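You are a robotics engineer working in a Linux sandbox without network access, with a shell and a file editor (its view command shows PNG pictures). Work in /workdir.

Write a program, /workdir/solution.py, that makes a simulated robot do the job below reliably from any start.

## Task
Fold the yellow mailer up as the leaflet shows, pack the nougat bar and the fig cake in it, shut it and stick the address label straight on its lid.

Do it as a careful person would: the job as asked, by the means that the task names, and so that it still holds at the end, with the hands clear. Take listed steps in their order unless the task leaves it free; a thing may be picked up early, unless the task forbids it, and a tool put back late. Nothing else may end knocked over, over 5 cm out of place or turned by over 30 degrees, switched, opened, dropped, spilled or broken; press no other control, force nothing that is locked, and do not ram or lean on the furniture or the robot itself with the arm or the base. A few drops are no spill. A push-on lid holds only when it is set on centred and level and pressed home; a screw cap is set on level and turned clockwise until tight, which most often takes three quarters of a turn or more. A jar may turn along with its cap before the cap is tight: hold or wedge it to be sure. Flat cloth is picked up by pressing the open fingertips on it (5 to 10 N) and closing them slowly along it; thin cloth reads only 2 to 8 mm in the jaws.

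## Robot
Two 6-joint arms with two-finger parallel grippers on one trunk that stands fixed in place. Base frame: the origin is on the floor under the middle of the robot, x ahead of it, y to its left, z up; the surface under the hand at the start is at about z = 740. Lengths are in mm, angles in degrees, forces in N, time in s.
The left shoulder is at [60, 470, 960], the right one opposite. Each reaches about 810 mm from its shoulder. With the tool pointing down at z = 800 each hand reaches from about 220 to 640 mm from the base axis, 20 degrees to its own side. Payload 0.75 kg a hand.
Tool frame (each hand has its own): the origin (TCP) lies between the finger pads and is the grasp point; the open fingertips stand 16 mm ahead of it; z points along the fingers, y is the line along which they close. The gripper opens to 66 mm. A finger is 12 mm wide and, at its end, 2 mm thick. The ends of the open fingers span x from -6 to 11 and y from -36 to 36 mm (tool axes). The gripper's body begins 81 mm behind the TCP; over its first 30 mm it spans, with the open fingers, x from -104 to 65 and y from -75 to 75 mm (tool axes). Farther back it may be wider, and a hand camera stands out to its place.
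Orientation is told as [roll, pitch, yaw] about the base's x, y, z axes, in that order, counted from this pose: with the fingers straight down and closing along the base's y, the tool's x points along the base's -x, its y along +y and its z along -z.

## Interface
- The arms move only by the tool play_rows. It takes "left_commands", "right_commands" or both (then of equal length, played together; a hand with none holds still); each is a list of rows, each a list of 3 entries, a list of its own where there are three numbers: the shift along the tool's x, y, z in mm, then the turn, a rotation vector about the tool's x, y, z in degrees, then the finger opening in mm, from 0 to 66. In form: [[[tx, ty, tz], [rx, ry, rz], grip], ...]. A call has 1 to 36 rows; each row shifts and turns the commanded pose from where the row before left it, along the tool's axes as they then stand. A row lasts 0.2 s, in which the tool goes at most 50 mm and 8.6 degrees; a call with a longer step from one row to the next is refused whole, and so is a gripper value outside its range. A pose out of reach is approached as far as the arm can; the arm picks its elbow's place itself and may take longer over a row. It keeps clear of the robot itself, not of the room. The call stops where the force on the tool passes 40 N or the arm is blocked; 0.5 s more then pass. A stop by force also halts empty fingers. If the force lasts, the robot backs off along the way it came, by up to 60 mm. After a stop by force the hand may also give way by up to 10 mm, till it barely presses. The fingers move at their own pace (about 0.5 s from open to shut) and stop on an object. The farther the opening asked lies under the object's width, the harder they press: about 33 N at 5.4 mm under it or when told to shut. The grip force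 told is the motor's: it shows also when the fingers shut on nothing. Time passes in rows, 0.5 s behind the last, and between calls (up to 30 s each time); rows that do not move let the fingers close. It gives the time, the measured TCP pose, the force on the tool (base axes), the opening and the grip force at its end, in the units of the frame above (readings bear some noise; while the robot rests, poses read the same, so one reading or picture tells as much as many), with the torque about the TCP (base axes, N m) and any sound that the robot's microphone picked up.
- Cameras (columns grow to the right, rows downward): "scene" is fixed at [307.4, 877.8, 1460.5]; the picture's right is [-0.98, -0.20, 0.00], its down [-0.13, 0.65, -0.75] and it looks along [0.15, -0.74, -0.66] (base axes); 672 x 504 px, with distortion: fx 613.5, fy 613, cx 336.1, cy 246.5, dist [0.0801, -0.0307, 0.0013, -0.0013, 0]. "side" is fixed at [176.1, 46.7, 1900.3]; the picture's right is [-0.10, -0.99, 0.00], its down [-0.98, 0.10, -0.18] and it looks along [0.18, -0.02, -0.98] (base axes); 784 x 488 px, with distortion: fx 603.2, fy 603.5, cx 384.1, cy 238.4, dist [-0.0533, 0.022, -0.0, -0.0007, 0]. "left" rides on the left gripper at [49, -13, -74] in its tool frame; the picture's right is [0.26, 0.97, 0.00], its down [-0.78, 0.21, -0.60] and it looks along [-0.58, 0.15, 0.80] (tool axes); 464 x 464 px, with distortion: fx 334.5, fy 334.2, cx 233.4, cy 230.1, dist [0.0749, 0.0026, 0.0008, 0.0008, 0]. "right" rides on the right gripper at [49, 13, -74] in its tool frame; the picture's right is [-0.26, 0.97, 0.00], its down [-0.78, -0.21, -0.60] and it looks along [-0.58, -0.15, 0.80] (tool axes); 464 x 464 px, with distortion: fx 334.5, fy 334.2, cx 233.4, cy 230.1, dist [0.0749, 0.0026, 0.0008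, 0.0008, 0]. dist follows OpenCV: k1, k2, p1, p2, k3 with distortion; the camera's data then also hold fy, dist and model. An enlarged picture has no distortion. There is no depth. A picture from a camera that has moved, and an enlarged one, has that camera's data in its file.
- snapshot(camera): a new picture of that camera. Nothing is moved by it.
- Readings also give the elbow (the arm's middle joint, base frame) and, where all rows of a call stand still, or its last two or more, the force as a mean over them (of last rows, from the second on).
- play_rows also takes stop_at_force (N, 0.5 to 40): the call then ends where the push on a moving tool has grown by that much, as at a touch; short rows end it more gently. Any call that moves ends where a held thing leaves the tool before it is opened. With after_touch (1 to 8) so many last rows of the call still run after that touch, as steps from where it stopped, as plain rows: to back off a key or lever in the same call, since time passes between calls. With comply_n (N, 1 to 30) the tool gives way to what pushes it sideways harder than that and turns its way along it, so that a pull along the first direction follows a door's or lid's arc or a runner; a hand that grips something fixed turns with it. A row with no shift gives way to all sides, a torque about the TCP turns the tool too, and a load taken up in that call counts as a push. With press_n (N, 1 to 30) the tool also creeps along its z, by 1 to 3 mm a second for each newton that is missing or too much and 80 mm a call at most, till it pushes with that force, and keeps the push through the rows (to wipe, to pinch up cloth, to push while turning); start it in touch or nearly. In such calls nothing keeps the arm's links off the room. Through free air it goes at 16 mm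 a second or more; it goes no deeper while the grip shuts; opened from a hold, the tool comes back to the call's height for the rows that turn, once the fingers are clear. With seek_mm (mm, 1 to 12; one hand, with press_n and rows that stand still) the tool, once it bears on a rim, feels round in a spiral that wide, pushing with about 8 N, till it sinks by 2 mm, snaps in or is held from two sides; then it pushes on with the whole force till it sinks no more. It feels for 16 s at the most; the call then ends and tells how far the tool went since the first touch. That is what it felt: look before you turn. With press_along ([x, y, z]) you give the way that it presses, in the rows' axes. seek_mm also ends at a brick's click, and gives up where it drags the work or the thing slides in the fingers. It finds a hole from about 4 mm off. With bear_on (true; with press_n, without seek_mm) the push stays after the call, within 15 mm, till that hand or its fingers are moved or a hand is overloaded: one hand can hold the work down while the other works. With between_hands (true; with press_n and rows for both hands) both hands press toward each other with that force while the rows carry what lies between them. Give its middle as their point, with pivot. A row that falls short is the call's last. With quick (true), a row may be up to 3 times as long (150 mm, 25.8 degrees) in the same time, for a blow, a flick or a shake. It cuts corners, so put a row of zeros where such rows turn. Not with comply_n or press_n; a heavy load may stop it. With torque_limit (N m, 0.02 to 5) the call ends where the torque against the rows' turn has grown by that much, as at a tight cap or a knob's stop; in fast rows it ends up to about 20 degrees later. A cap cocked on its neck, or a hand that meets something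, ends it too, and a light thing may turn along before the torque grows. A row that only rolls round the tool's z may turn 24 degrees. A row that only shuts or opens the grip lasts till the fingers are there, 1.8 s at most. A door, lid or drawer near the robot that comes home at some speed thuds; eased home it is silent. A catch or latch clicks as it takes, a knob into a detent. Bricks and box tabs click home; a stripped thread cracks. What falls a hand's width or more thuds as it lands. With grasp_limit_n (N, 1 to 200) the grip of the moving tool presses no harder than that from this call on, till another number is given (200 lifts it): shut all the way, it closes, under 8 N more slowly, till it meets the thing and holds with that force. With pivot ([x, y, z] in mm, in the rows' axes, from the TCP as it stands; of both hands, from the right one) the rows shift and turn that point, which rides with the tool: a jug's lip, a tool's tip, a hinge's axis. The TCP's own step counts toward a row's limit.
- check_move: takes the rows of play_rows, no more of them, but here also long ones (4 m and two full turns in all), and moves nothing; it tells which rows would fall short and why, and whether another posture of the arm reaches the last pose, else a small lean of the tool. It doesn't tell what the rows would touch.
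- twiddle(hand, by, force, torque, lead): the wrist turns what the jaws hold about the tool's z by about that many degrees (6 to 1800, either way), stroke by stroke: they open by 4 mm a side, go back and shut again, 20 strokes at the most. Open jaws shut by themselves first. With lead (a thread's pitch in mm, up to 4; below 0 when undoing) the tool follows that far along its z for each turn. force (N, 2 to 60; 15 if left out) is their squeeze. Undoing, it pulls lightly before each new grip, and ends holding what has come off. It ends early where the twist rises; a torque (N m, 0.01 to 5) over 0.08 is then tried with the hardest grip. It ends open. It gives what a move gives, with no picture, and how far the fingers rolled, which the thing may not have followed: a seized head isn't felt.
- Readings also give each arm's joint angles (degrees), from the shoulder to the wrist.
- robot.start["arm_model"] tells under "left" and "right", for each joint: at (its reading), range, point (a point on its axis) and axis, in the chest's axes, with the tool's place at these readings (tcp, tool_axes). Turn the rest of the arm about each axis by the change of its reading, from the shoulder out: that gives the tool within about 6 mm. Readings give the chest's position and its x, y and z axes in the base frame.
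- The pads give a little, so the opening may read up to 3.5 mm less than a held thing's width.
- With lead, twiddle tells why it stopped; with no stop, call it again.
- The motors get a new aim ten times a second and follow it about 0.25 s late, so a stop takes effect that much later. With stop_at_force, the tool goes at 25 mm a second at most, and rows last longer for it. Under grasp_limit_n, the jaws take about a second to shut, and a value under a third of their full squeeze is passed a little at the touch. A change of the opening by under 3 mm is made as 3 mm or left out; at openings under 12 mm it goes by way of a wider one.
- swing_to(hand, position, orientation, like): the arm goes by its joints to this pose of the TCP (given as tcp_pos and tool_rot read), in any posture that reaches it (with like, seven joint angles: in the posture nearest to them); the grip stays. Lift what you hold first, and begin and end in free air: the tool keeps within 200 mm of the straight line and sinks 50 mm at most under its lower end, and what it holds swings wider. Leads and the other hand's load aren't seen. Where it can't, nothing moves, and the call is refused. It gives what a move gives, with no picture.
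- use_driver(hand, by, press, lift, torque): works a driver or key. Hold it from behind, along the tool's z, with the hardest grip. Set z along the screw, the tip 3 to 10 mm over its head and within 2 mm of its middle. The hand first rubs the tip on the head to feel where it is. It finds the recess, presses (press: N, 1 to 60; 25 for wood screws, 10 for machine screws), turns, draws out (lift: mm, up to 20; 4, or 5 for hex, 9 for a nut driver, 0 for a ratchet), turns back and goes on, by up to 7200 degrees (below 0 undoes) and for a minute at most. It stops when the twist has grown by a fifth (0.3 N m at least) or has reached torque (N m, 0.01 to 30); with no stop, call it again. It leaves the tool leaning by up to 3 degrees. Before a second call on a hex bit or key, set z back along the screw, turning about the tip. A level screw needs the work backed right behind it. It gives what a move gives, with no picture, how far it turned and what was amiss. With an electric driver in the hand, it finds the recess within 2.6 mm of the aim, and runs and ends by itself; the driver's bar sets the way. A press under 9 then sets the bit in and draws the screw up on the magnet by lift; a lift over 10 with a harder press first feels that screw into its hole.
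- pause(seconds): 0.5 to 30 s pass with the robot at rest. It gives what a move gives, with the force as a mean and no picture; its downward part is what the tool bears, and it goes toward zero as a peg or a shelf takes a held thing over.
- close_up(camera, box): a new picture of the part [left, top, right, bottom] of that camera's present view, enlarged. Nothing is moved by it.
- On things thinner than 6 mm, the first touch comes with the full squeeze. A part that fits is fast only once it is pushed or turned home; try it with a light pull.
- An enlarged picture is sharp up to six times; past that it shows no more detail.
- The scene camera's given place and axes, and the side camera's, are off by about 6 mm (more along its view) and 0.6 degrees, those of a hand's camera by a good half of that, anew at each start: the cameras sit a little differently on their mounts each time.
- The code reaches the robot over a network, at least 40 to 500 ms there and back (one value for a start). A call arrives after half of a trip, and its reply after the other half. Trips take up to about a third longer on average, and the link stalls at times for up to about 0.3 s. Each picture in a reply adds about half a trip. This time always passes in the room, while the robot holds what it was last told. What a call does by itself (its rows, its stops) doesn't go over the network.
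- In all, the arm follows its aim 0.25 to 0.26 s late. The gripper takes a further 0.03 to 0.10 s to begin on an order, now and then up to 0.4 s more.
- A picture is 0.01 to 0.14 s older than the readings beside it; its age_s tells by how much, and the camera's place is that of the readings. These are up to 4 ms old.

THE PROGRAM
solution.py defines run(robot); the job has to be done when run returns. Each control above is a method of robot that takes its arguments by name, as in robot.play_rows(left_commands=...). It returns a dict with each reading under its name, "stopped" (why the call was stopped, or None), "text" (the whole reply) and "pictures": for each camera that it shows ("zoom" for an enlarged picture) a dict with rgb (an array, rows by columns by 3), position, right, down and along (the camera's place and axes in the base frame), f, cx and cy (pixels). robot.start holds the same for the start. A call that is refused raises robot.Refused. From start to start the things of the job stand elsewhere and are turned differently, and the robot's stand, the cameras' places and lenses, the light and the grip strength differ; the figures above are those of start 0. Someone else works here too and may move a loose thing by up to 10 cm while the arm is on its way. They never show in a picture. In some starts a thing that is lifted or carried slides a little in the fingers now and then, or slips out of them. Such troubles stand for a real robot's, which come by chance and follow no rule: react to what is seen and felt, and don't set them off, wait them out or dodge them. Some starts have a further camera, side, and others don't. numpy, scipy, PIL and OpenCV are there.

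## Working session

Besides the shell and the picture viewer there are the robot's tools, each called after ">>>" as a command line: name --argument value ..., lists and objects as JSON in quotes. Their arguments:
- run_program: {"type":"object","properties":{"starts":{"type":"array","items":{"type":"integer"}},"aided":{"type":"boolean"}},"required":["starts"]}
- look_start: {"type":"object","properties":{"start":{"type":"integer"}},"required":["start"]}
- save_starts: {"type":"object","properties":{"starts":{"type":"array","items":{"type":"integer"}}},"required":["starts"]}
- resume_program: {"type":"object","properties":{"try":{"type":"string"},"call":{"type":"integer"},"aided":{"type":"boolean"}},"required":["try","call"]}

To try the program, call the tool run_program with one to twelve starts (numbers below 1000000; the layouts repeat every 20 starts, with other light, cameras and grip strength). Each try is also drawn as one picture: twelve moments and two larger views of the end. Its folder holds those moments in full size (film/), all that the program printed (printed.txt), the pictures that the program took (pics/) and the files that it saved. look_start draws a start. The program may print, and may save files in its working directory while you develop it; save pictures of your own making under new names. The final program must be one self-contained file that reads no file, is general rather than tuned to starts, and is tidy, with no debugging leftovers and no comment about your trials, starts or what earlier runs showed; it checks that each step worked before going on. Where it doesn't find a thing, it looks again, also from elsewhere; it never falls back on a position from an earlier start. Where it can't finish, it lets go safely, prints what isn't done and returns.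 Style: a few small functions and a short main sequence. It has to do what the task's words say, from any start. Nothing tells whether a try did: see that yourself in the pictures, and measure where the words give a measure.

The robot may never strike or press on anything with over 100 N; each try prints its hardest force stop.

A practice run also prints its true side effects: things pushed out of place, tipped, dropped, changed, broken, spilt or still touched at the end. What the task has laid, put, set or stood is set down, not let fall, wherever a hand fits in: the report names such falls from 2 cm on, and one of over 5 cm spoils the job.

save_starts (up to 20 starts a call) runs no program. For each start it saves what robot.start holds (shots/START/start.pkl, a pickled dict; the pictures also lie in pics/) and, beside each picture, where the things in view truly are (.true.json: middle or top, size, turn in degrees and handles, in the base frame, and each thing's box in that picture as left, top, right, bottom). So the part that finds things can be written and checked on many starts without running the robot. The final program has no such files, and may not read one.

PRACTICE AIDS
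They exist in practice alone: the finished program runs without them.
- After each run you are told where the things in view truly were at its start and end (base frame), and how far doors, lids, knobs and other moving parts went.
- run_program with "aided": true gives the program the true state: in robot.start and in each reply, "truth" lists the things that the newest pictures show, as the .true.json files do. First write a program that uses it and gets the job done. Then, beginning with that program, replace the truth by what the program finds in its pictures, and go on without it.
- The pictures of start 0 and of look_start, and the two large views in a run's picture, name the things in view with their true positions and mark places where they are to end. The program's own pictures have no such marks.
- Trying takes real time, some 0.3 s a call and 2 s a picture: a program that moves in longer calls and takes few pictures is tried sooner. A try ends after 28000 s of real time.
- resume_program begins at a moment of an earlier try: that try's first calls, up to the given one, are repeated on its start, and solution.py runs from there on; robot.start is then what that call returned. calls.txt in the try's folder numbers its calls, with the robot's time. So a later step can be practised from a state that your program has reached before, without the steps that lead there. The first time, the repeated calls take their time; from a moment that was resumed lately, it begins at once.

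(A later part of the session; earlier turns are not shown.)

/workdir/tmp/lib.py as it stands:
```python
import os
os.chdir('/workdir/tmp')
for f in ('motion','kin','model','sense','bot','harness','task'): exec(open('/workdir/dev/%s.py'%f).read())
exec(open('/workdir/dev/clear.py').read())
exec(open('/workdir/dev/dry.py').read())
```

```bash
cd /workdir && cat src/l_*.py src/m_*.py src/y_*.py src/z_*.py; cat dev2/harness.py; cat mk.sh n.sh
```

```text
class Thing(NamedTuple):
    """Something loose: its size, the height of its top, its colour and the hand on whose side it lies."""
    name:str
    size:tuple
    top:float
    likeness:object
    hand:str
CAKE=Thing('fig cake',(100,50,18),TABLE+18,like_purple,'left')
NOUGAT=Thing('nougat bar',(135,45,17),TABLE+17,like_cream,'left')
LABEL=Thing('address label',(76,50,0),TABLE+75.5,like_paper,'right')
SURE=.65
def spot(bench,thing,cameras,guess,reach,turn=90):
    rating,where=find_block(cameras,thing.size,thing.likeness,guess,reach,turn); spotted(thing,cameras,rating,where); return rating,where
def seek(bench,thing):
    """Pose of a thing's top, as the fixed cameras show it or else the hand's camera from one place after another."""
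    arm=bench.arms[thing.hand]; middle=pose([400,400*SIDE[arm.hand],thing.top],np.eye(3)); area=apply(middle,corners((-240,240),(-240,240),[0]))
    rating,where=spot(bench,thing,[bench.picture(name,area) for name in bench.rig.fixed],middle,240)
    for target in [where[:3,3],*apply(middle,corners((-90,90),(-130,0,130),[0]))]:
        if rating>SURE: break
        for M in arm.view_poses(target,330,0)[:1]:
            arm.travel(Aim(M,66),wait=1); rating,where=spot(bench,thing,[bench.picture(arm.hand)],middle,240)
    if rating<=SURE: raise Trouble(f'the {thing.name} is nowhere to be seen')
    bench.empty|=(np.linalg.norm(VOXELS[...,:2]-where[:2,3],axis=-1)<95)&(VOXELS[...,2]>thing.top)
    return where
def sight(bench,thing):
    """Pose of a thing's top as the hand's camera has it from close by."""
    arm=bench.arms[thing.hand]; where=seek(bench,thing)
    for M in arm.view_poses(where[:3,3],240,0)[:2]+arm.view_poses(where[:3,3],330,10)[:1]:
        arm.travel(Aim(M,66),wait=1); rating,seen=spot(bench,thing,[bench.picture(arm.hand)],where,120)
        if rating>SURE: return seen
    raise Trouble(f'the {thing.name} is no longer where it was')
def roomiest(arm,choices):
    """From the first list of poses of which the arm reaches any, one with room to spare; else None."""
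    obstacles=arm.bench.obstacles(arm)
    for poses in choices:
        reached=[M for M in poses if arm.reaches(M) and arm.reaches(shift(0,0,70)@M)]
        if reached: return max(reached,key=lambda M:min(arm.gap(arm.solve(shift(0,0,40)@M),66,obstacles,0),30)-abs(arm.solve(M)[5])/100)
def rake(arm,thing,where):
    """Draws a food that lies too near the robot out on to the table, with the fingertips behind it."""
    behind=apply(where,corners(*np.outer(thing.size[:2],(-.5,.5)),[0]))[:,0].min()-12; R=Ry(38)@axes(-EZ,y=EY)
    def at(x,height): return Aim(tip([x,where[1,3],TABLE+height],R),40)
    if behind>260 or not arm.reaches(at(behind,8).pose): raise Trouble(f'the {thing.name} is out of reach')
    arm.travel(at(behind+15,70)); arm.go(at(behind,35),step=12); arm.settle(); arm.go(at(behind,8),at(behind+55,8),at(behind+45,12),at(behind+50,70),step=8)
def check_grip(arm,thing):
    if abs(arm.width()-thing.size[1]+1)>5: raise Trouble(f'the {thing.name} is not in the fingers')
def pick_up(bench,thing,depth):
    """Takes a food by its long sides, softly."""
    arm=bench.arms[thing.hand]; where=sight(bench,thing)
    for _ in range(3):
        grasp=roomiest(arm,[[where@tip([0,0,-depth],Rz(skew)@axes(-EZ,y=side*EY)) for side in (1,-1)] for skew in (0,7,-7)])
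        if grasp is None: rake(arm,thing,where)
        else:
            arm.travel(Aim(shift(0,0,50)@grasp,66)); arm.settle(2); rating,seen=spot(bench,thing,[bench.picture(arm.hand)],where,16,10)
            if rating>.5 and apart(seen,where)[0]<12: break
        where=sight(bench,thing)
    else: raise Trouble(f'the {thing.name} does not stay where it is')
    grasp=seen@inv(where)@grasp; arm.go(Aim(shift(0,0,depth+8)@grasp),step=12); arm.settle(); arm.go(Aim(grasp),step=6); arm.settle(2); tr(bench,'around')
    arm.picked_at=grasp; arm.set_grip(0,wait=8,grasp_limit_n=4); tr(bench,'gripped'); check_grip(arm,thing); arm.go(Aim(shift(0,0,85)@grasp),step=15); check_grip(arm,thing)
def pack(bench,thing,depth,y,height,tilt):
    """Lays a food in the mailer. The hand leans as far as it needs to pass between the front wall and the lid."""
    arm=bench.arms[thing.hand]; pin_down(End(bench,thing.hand).other()); pick_up(bench,thing,depth)
    def place(side,offset=(0,0,0),lean_by=tilt):
        return bench.mailer.pose@shift(*offset)@pose([0,y,height],Rx(lean_by))@tip([0,0,thing.size[2]/2-depth],axes(-EZ,x=side*EX))
    side=1 if arm.reaches(place(1)) and arm.reaches(place(1,(0,-60,75))) else -1
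    arm.travel(Aim(place(side,(0,-70,80)))); arm.settle(2); check_grip(arm,thing); bench.look('packing')
    arm.go(Aim(place(side,(0,-20,62),max(tilt,0))),Aim(place(side,(0,min(-tilt/4,-2),25),max(tilt,0))),step=12); arm.settle(2); tr(bench,'above')
    arm.go(Aim(place(side)),step=6); arm.settle(2); tr(bench,'low'); check_grip(arm,thing)
    arm.set_grip(thing.size[1]+5+max(tilt,0)/3,grasp_limit_n=200); arm.picked_at=None; tr(bench,'let go')
    arm.go(Aim(place(side,(0,-max(tilt,0)/3,20),max(tilt,0))),Aim(place(side,(0,-50,95),max(tilt,0))),step=12); arm.park(); bench.look('packed'); note(TRUTH.get(thing.name),TRUTH.get('yellow mailer'))
LID_TOP=61.
def label_grasp(tilt,roll):
    """Tool pose, in the label's frame, that pinches the corner which stands out from the feeder."""
    return tip([28,-17,0],Rz(80)@Rx(-tilt)@axes(EY,y=roll*EZ))
def take_label(bench):
    """Pulls the label off the feeder. Gives which way up the hand is."""
    arm=bench.arms[LABEL.hand]; where=sight(bench,LABEL); lid=bench.mailer.pose@shift(0,0,LID_TOP)
    if where[0,1]<0: where=where@about([0,0,0],Rz(180))
    def room(way):
        joints=[bench.rig.joints(arm.hand,M@label_grasp(*way)) for M in (where@shift(30,-5,0),where@shift(0,-30,6),lid)]
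        return min(14,*[arm.plate_gap(q) if within_limits(q,3) else -1 for q in joints])
    tilt,roll=max([(tilt,roll) for tilt in (20,28,36,44) for roll in (1,-1)],key=room); note('label way',tilt,roll,room((tilt,roll)))
    def at(*offset,grip=None): return Aim(where@shift(*offset)@label_grasp(tilt,roll),grip)
    arm.travel(at(40,-25,45,grip=24)); arm.go(at(30,-5,0),step=12); arm.settle(); arm.go(at(0,0,0),step=8); arm.settle(); tr(bench,'at label',arm.q.round())
    arm.set_grip(0); arm.go(at(0,-30,6),step=4); arm.go(at(0,-35,60)); return roll
def stick_label(bench):
    """One hand lays the label's far end on the lid; the other holds it there, and then presses all of it down."""
    left,right=bench.arms.values(); roll=take_label(bench); lid=bench.mailer.pose@shift(0,0,LID_TOP); slip=np.eye(4)
    def hold(x,height,tilt=20,grip=None): return Aim(lid@shift(x,0,height)@inv(slip)@label_grasp(tilt,roll),grip)
    def dab(x,height,force=0): return Aim(lid@tip([x,0,height],lean(30,0,90)),30,-force*EZ)
    right.travel(hold(0,70)); right.go(hold(0,45)); right.settle()
    for M in left.view_poses(lid[:3,3],270,10)[:1]: left.travel(Aim(M,66),wait=1)
    bench.look('label'); lid=bench.mailer.pose@shift(0,0,LID_TOP)
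    hanging=right.at()@inv(label_grasp(20,roll))@shift(0,0,-2)@about([28,-17,0],Rz(80)@Rx(-25)@Rz(-80))
    rating,seen=spot(bench,LABEL,bench.pictures(apply(hanging,corners((-50,50),(-40,40),[0]))),hanging,24,24)
    if rating<.4: raise Trouble('the label is not in the fingers')
    slip=inv(hanging)@seen; note('slip',slip[:3,3],yaw_of(slip))
    left.travel(dab(-70,50)); right.go(hold(-7,39)); right.settle()
    right.go(hold(-7,30),hold(-3,19),step=3); right.settle(); right.go(hold(0,9,24),step=3); right.settle(); tr(bench,'low')
    left.go(dab(-28,13)); left.settle(); left.go(dab(-28,3),dab(-28,3,8),step=4,wait=1); tr(bench,'held')
    right.go(hold(0,12,24,8),wait=2); right.go(hold(30,17,24),step=4); right.go(hold(100,70,24))
    for x in (-14,0,14,30):
        left.unload(); left.go(dab(x-7,15)); left.go(dab(x,9),dab(x,3),dab(x,3,8),step=4,wait=1); tr(bench,'dab')
    left.unload(); left.go(dab(20,60)); left.park(); right.park(); bench.look('labelled'); lid=bench.mailer.pose@shift(0,0,LID_TOP)
    rating,seen=spot(bench,LABEL,bench.pictures(apply(lid,corners((-90,90),(-60,60),[0]))),lid,40,24); note('stuck',apart(seen,lid))
    if rating<.4: raise Trouble('the label is not on the lid')
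def withdraw(arm):
    """A hand puts back what it carries, lets go and gets out of the way."""
    arm.hold=None; arm.forget_aim()
    if arm.picked_at is not None and arm.squeeze()>1.5 and arm.width()>10:
        with suppress(Trouble): arm.travel(Aim(shift(0,0,50)@arm.picked_at)); arm.go(Aim(arm.picked_at),step=8)
    arm.picked_at=None; arm.set_grip(min(arm.width()+16,66),grasp_limit_n=200)
    if arm.idle(): return
    for way_out in (arm.back_off,arm.rise):
        with suppress(Trouble): way_out(45)
    arm.park()
def set_down(bench,before):
    """Clears the hands away, except those that still hold the mailer: they set it down where it was before."""
    holders=[arm for arm in bench.arms.values() if arm.hold and arm.hold.panel!='tuck' and arm.width()>.8]
    for arm in bench.arms.values():
        if arm not in holders: withdraw(arm)
    if holders:
        bench.mailer.pose=holders[0].aim()@inv(holders[0].hold.pose())@bench.mailer.pose
        angles={name:max(before.angles[name],45) for name in (arm.hold.end.name(arm.hold.panel) for arm in holders)}
        carry(bench,before.pose,**angles); carry(bench,press=12,wait=1)
def start_over(bench,before,holds):
    """Gets back to how things stood before a step, as far as the creases let it."""
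    set_down(bench,before)
    for arm in bench.arms.values():
        if arm.hold and arm.hold not in holds: withdraw(arm)
    if before is None: return
    mailer=bench.mailer; bent={name:angle-before.angles[name] for name,angle in mailer.angles.items() if abs(angle-before.angles[name])>8}
    for name in bent: mailer.doubt[name]=14
    if not any(arm.hold for arm in bench.arms.values()): mailer.pose=on_table(*mailer.pose[:2,3],yaw_of(mailer.pose))
    bench.look('again',or_else=[{name:before.angles[name]+share*bend for name,bend in bent.items()} for share in (0,.35,.7)])
    for hold in holds:
        if not hold.end.near.hold:
            take(hold.end,hold.panel,hold.grasp); carry(bench,before.pose,**{hold.end.name(hold.panel):before.angles[hold.end.name(hold.panel)]})
            carry(bench,press=12,wait=1); bench.look('held again')
def attempt(bench,name,step,*arguments):
    """Does a step, again if need be. Tells whether it worked; if not, the hands have let go."""
    holds=[arm.hold for arm in bench.arms.values() if arm.hold]; before=bench.mailer and Mailer(bench.mailer.pose,bench.mailer.angles)
    for tried in range(4):
        try:
            if tried: start_over(bench,before,holds)
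            step(*arguments); return True
        except (Trouble,bench.robot.Refused) as trouble: print(f'{name}: {trouble}'); note('TROUBLE',trouble,'#%d'%CALLS[0],true_angles())
    with suppress(Trouble,bench.robot.Refused): set_down(bench,before)
    for arm in bench.arms.values():
        with suppress(Trouble,bench.robot.Refused): withdraw(arm)
    return False
def survey(bench):
    for arm in bench.arms.values(): arm.park()
    bench.find_blank()
def fold_ears(end,farthest):
    for wall in ('front','back'):
        for extra in (0,8,14):
            if end[wall+' ear']<72: fold_ear(end,wall,min(farthest+extra,172))
        if end[wall+' ear']<65: raise Trouble(f'the {end.hand} {wall} ear does not stay folded')
def steps(bench):
    left,right=End(bench,'left'),End(bench,'right')
    return [('survey',survey,bench),('calibrate left',bench.calibrate,left.near),('calibrate right',bench.calibrate,right.near),('place',place_blank,bench),
        ('front',raise_front,left),('crease',crease_front,left),('back',raise_back,right),
        ('left ears',fold_ears,left,146),('left side',roll_side,left),('left top',press_top,left),('left hold',take_side,left),('slide',slide_to,bench,385,100),
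        ('right ears',fold_ears,right,165),('right side',roll_side,right),('right top',press_top,right),('centre',slide_to,bench,395,90),
        ('right wing',fold_wing,right),('right hold',take_side,right),('firm',slide_to,bench,395,90),('left wing',fold_wing,left),('pin',pin_down,right),
        ('cake',pack,bench,CAKE,10,25.5,23,24),('nougat',pack,bench,NOUGAT,6,-21.5,25,-8),('tuck',crease_tuck,left),('shut',shut_lid,left),('label',stick_label,bench)]
import pickle,time,traceback,os
np.set_printoptions(precision=1,suppress=True,linewidth=200)
NOTES=open('notes.txt','w'); LOOKS=[]; TRUTH={}; CALLS=[0]; SPENT=[0,0]
def note(*a,only=True):
    if only: print(*a,file=NOTES,flush=True)
LONG={'wall top':'top','inner wall':'inner','outer wall':'outer','lid wing':'wing','front wall':'front','back wall':'back','tuck flap':'tuck'}
def short(n): return {'back ear':'be','front ear':'fe','outer':'ou','top':'to','inner':'in','wing':'wi'}[n.split(' ',1)[1]]+n[0].upper() if ' ' in n else n
class Tape:
    def __init__(s,robot,start): s.robot=robot; s.Refused=robot.Refused; s.start=start
    def __getattr__(s,name):
        def call(**k):
            t=time.time(); r=getattr(s.robot,name)(**k); CALLS[0]+=1; SPENT[name=='play_rows']+=time.time()-t
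            if name=='play_rows': TRUTH.clear()
            for x in r.get('truth') or []:
                n=x['name']
                if 'now' in x:
                    n=n[14:]
                    for a,b in LONG.items(): n=n.replace(a,b)
                    TRUTH[n]=x['now']; TRUTH['@'+n]=x
                else: TRUTH[n]=x
            return r
        return call
def true_angles(): return ' '.join('%s=%.0f'%(short(n),TRUTH[n]) for n in NAMES[1:] if n in TRUTH and abs(TRUTH[n])>1.5 and not n.endswith(MUTE[0]))
MUTE=[()]
def mute(name): MUTE[0]=() if name in ('survey','calibrate left','calibrate right','place','front','crease','back','left ears','left side','left top') else ('left outer','left top','left inner','left back ear','left front ear') if name in ('left hold','slide','right ears','right side','right top') else ('outer','top','inner','ear')
def tr(b,tag='',*more):
    o=[]
    for h,a in b.arms.items():
        if not a.idle(): o.append('%s e%s w%.1f g%.0f'%(h[0].upper(),(a.at()[:3,3]-a.aim()[:3,3]).round().astype(int),a.width(),a.squeeze()))
    note(' .',tag,'#%d'%CALLS[0],true_angles(),*o,b.reading.get('heard',''),*more)
def checked(b,fit,tag):
    m=fit.mailer(); t=TRUTH.get('yellow mailer'); p=m.pose
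    e='' if not t else 'e%s'%np.r_[p[:2,3]-t['centre'][:2],wrap(yaw_of(p)-t['yaw'])].round().astype(int)
    angs=' '.join('%s=%.0f%s'%(short(n),m.angles[n],('(%.0f)'%TRUTH[n] if n in TRUTH and abs(TRUTH[n]-m.angles[n])>3 else '')+'?'*int(sp>3)) for n,sp in zip(NAMES[1:],fit.spread[6:]) if (abs(m.angles[n])>4 or abs(TRUTH.get(n,0))>4) and not n.endswith(MUTE[0]))
    note('look',tag,'#%d'%CALLS[0],''.join(c.name[:2] for c in fit.cameras),'%.2f'%fit.score(),np.r_[p[:3,3]-[0,0,TABLE],yaw_of(p)].round().astype(int),e,angs)
    LOOKS.append(dict(tag=tag,call=CALLS[0],truth=dict(TRUTH),belief=(fit.belief.pose,dict(fit.belief.angles)),doubt=fit.doubt[:22],seen=(m.pose,m.angles),
        cams=[{**c.__dict__,'rgb':cv2.imencode('.jpg',c.rgb.astype(np.uint8),[cv2.IMWRITE_JPEG_QUALITY,95])[1],'hidden':cv2.imencode('.png',c.hidden)[1]} for c in fit.cameras]))
KINDS=('Bench','Arm','Rig','Mailer','Camera','Hold','End')
class Saver(pickle.Pickler):
    def persistent_id(s,o):
        if isinstance(o,Tape): return 'robot'
        if isinstance(o,type) and o.__name__ in KINDS: return o.__name__
def load(path,tape):
    u=type('Loader',(pickle.Unpickler,),{'persistent_load':lambda s,i:tape if i=='robot' else globals()[i]})(open(path,'rb')); return u.load()
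def save(b,name):
    with open('at_%s.pkl'%name.replace(' ','_'),'wb') as f: Saver(f).dump((b,CALLS[0],b.robot.start))
def mark(b,name): save(b,name); note('==',name,'#%d'%CALLS[0],'t',b.reading['time'],'wall %.0f'%(time.time()-T0),'pic %.0f rows %.0f cpu %.0f'%(*SPENT,time.process_time()))
T0=time.time()
def run(robot):
    tape=Tape(robot,robot.start); first=None
    if RESUME: b,CALLS[0],tape.start=load('/workdir/runs/%s/at_%s.pkl'%(RESUME[0],RESUME[1].replace(' ','_')),tape); first=RESUME[1]
    else:
        if NOSIDE==1 or NOSIDE==2 and round(robot.start['left_tcp_pos'][0]*10)%3==0: tape.start={**robot.start,'pictures':{k:v for k,v in robot.start['pictures'].items() if k!='side'}}
        b=Bench(tape)
    try:
        todo=steps(b); names=[s[0] for s in todo]
        for name,step,*arguments in todo[names.index(first) if first else 0:]:
            mark(b,name); mute(name)
            if name==UNTIL: break
            if not attempt(b,name,step,*arguments): note('GAVE UP'); break
        else: mark(b,'end')
    except Trouble as e: note('TROUBLE',e,'#%d'%CALLS[0]); print('TROUBLE',name,e)
    except Exception: note(traceback.format_exc()); print(traceback.format_exc()[-600:])
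    finally: pickle.dump(LOOKS,open('looks.pkl','wb'))
def spotted(thing,cameras,rating,where):
    t=TRUTH.get(thing.name); e='' if not t else 'e%s'%np.r_[where[:2,3]-t['centre'][:2],where[2,3]-t['foot_top_z'][1],wrap(yaw_of(where)-t['yaw'],180)].round().astype(int)
    note('spot',thing.name,'#%d'%CALLS[0],''.join(c.name[:2] for c in cameras),'%.2f'%rating,np.r_[where[:3,3],yaw_of(where)].round().astype(int),e)
    LOOKS.append(dict(tag=thing.name,call=CALLS[0],block=(thing.size,where),cams=[{**c.__dict__,'rgb':cv2.imencode('.jpg',c.rgb.astype(np.uint8))[1],'hidden':cv2.imencode('.png',c.hidden)[1]} for c in cameras]))
#!/bin/bash
# usage: [UNTIL=step] [NOSIDE=1] mk.sh [RUN STEP]
cd /workdir; cat src/*.py dev2/harness.py $EXP > solution.py
if [ -n "$1" ]; then d=$(basename $(ls -d runs/$1* | head -1)); echo "RESUME=('$d','$2')" >> solution.py; echo $d $(grep "^== $2 #" runs/$d/notes.txt); else echo "RESUME=None" >> solution.py; fi
echo "UNTIL='$UNTIL'; NOSIDE=${NOSIDE:-0}" >> solution.py
python3 -m py_compile solution.py
#!/bin/bash
# n.sh RUNPREFIX [FROM [TO]] : notes between two step marks
for d in $(ls -d /workdir/runs/$1*); do echo "--- $(basename $d)"
awk -v a="== ${2:-place} #" -v b="== ${3:-zzz} #" 'index($0,a)==1{p=1} p{print} index($0,b)==1{p=0}' $d/notes.txt | grep -v "${SKIP:-zzzz}" | sed 's/  */ /g; s/\[ /[/g; s/ t [0-9.]* wall/ wall/' | cut -c1-${W:-170}; done
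```

```bash
cd /workdir; cat dev2/sub.py; cat dev2/lib.py
```

```text
def sub(f,*pairs):
    p='/workdir/src/%s'%[x for x in sorted(__import__('os').listdir('/workdir/src')) if x.startswith(f)][0]; s=open(p).read()
    for a,b in zip(pairs[::2],pairs[1::2]):
        if s.count(a)!=1: print('!! %d matches in %s: %s'%(s.count(a),f,a[:70]))
        else: s=s.replace(a,b)
    open(p,'w').write(s)
import sys,glob,pickle,os,json
os.makedirs('/workdir/tmp/fake',exist_ok=True); os.chdir('/workdir/tmp/fake')
for f in sorted(glob.glob('/workdir/src/*.py')): exec(open(f).read())
exec(open('/workdir/dev2/harness.py').read().replace("open('notes.txt','w')","sys.stdout"))
def rundir(p): return sorted(glob.glob('/workdir/runs/%s*'%('' if p=='-' else p)))[-1]
def cam_of(d):
    c=Camera.__new__(Camera); c.__dict__.update(d); c.rgb=cv2.imdecode(d['rgb'],1).astype(np.float32); c.hidden=cv2.imdecode(d['hidden'],0); return c
def looks(p): return pickle.load(open(rundir(p)+'/looks.pkl','rb'))
def bench_at(p,step):
    b,n,st=load(rundir(p)+'/at_%s.pkl'%step.replace(' ','_'),None); return b
def overlay(c,m,size=400,pad=25,dots=True):
    im=(255*(c.rgb[...,::-1]/255)**.75).astype(np.uint8).copy()
    if dots: im[c.hidden>0]=(im[c.hidden>0]*.8).astype(np.uint8)+np.uint8([25,0,0])
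    panel,place,along,across,kind=visible_edges(m.frames(),c.pose[:3,3]); uv=c.project(place)
    lo=np.clip(uv.min(0)-pad,0,c.size-20).astype(int); hi=np.clip(uv.max(0)+pad,20,c.size).astype(int); k=size/(hi-lo).max()
    im=cv2.resize(im[lo[1]:hi[1],lo[0]:hi[0]],None,fx=k,fy=k,interpolation=cv2.INTER_AREA if k<1 else cv2.INTER_CUBIC)
    if dots:
        for p,kd in zip((uv-lo+.5)*k-.5,kind): cv2.circle(im,tuple(np.round(p).astype(int).tolist()),1,[(255,0,255),(0,0,255),(255,80,0)][kd],-1)
    o=np.zeros((size,size,3),np.uint8); o[:im.shape[0],:im.shape[1]]=im[:size,:size]; return o
def block_overlay(c,block,size=330):
    im=c.rgb[...,::-1].astype(np.uint8).copy(); im[c.hidden>0]=(im[c.hidden>0]*.8).astype(np.uint8)+np.uint8([25,0,0]); sz,w=block
    uv=c.project(apply(w,np.array([[1,1,0],[1,-1,0],[-1,-1,0],[-1,1,0]])*sz/2)); cv2.polylines(im,[(uv*16).astype(np.int32)],True,(0,0,255),1,16,4)
    k=size/c.size.max(); return cv2.resize(im,None,fx=k,fy=k,interpolation=cv2.INTER_AREA)
def sheet(ims,cols):
    H=max(i.shape[0] for i in ims); W=max(i.shape[1] for i in ims); ims=[np.pad(i,((0,H-i.shape[0]),(0,W-i.shape[1]),(0,0))) for i in ims]
    ims=ims+[ims[0]*0]*(-len(ims)%cols); cv2.imwrite('/workdir/tmp/a.png',np.vstack([np.hstack(ims[i:i+cols]) for i in range(0,len(ims),cols)]))
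def map_image(b,places=(),k=3):
    H=b.heights(); im=cv2.applyColorMap((H*18).astype(np.uint8),cv2.COLORMAP_JET); im[H==0]=255; im=cv2.resize(im,None,fx=k,fy=k,interpolation=0)
    im=np.pad(im,((10*k,0),(0,0),(0,0)),constant_values=200)
    for i,p in enumerate(places):
        for q in apply(blank_pose(p),MARK_PLACE[MARK_BEYOND<0]): cv2.circle(im,(int((q[1]-MAP_Y[0]+5)/CELL*k),int((q[0]-MAP_X[0]+105)/CELL*k)),0,[(0,150,0),(255,0,255),(0,0,0)][min(i,1)+(i==len(places)-1)],-1)
    return im[::-1,::-1].copy()
```

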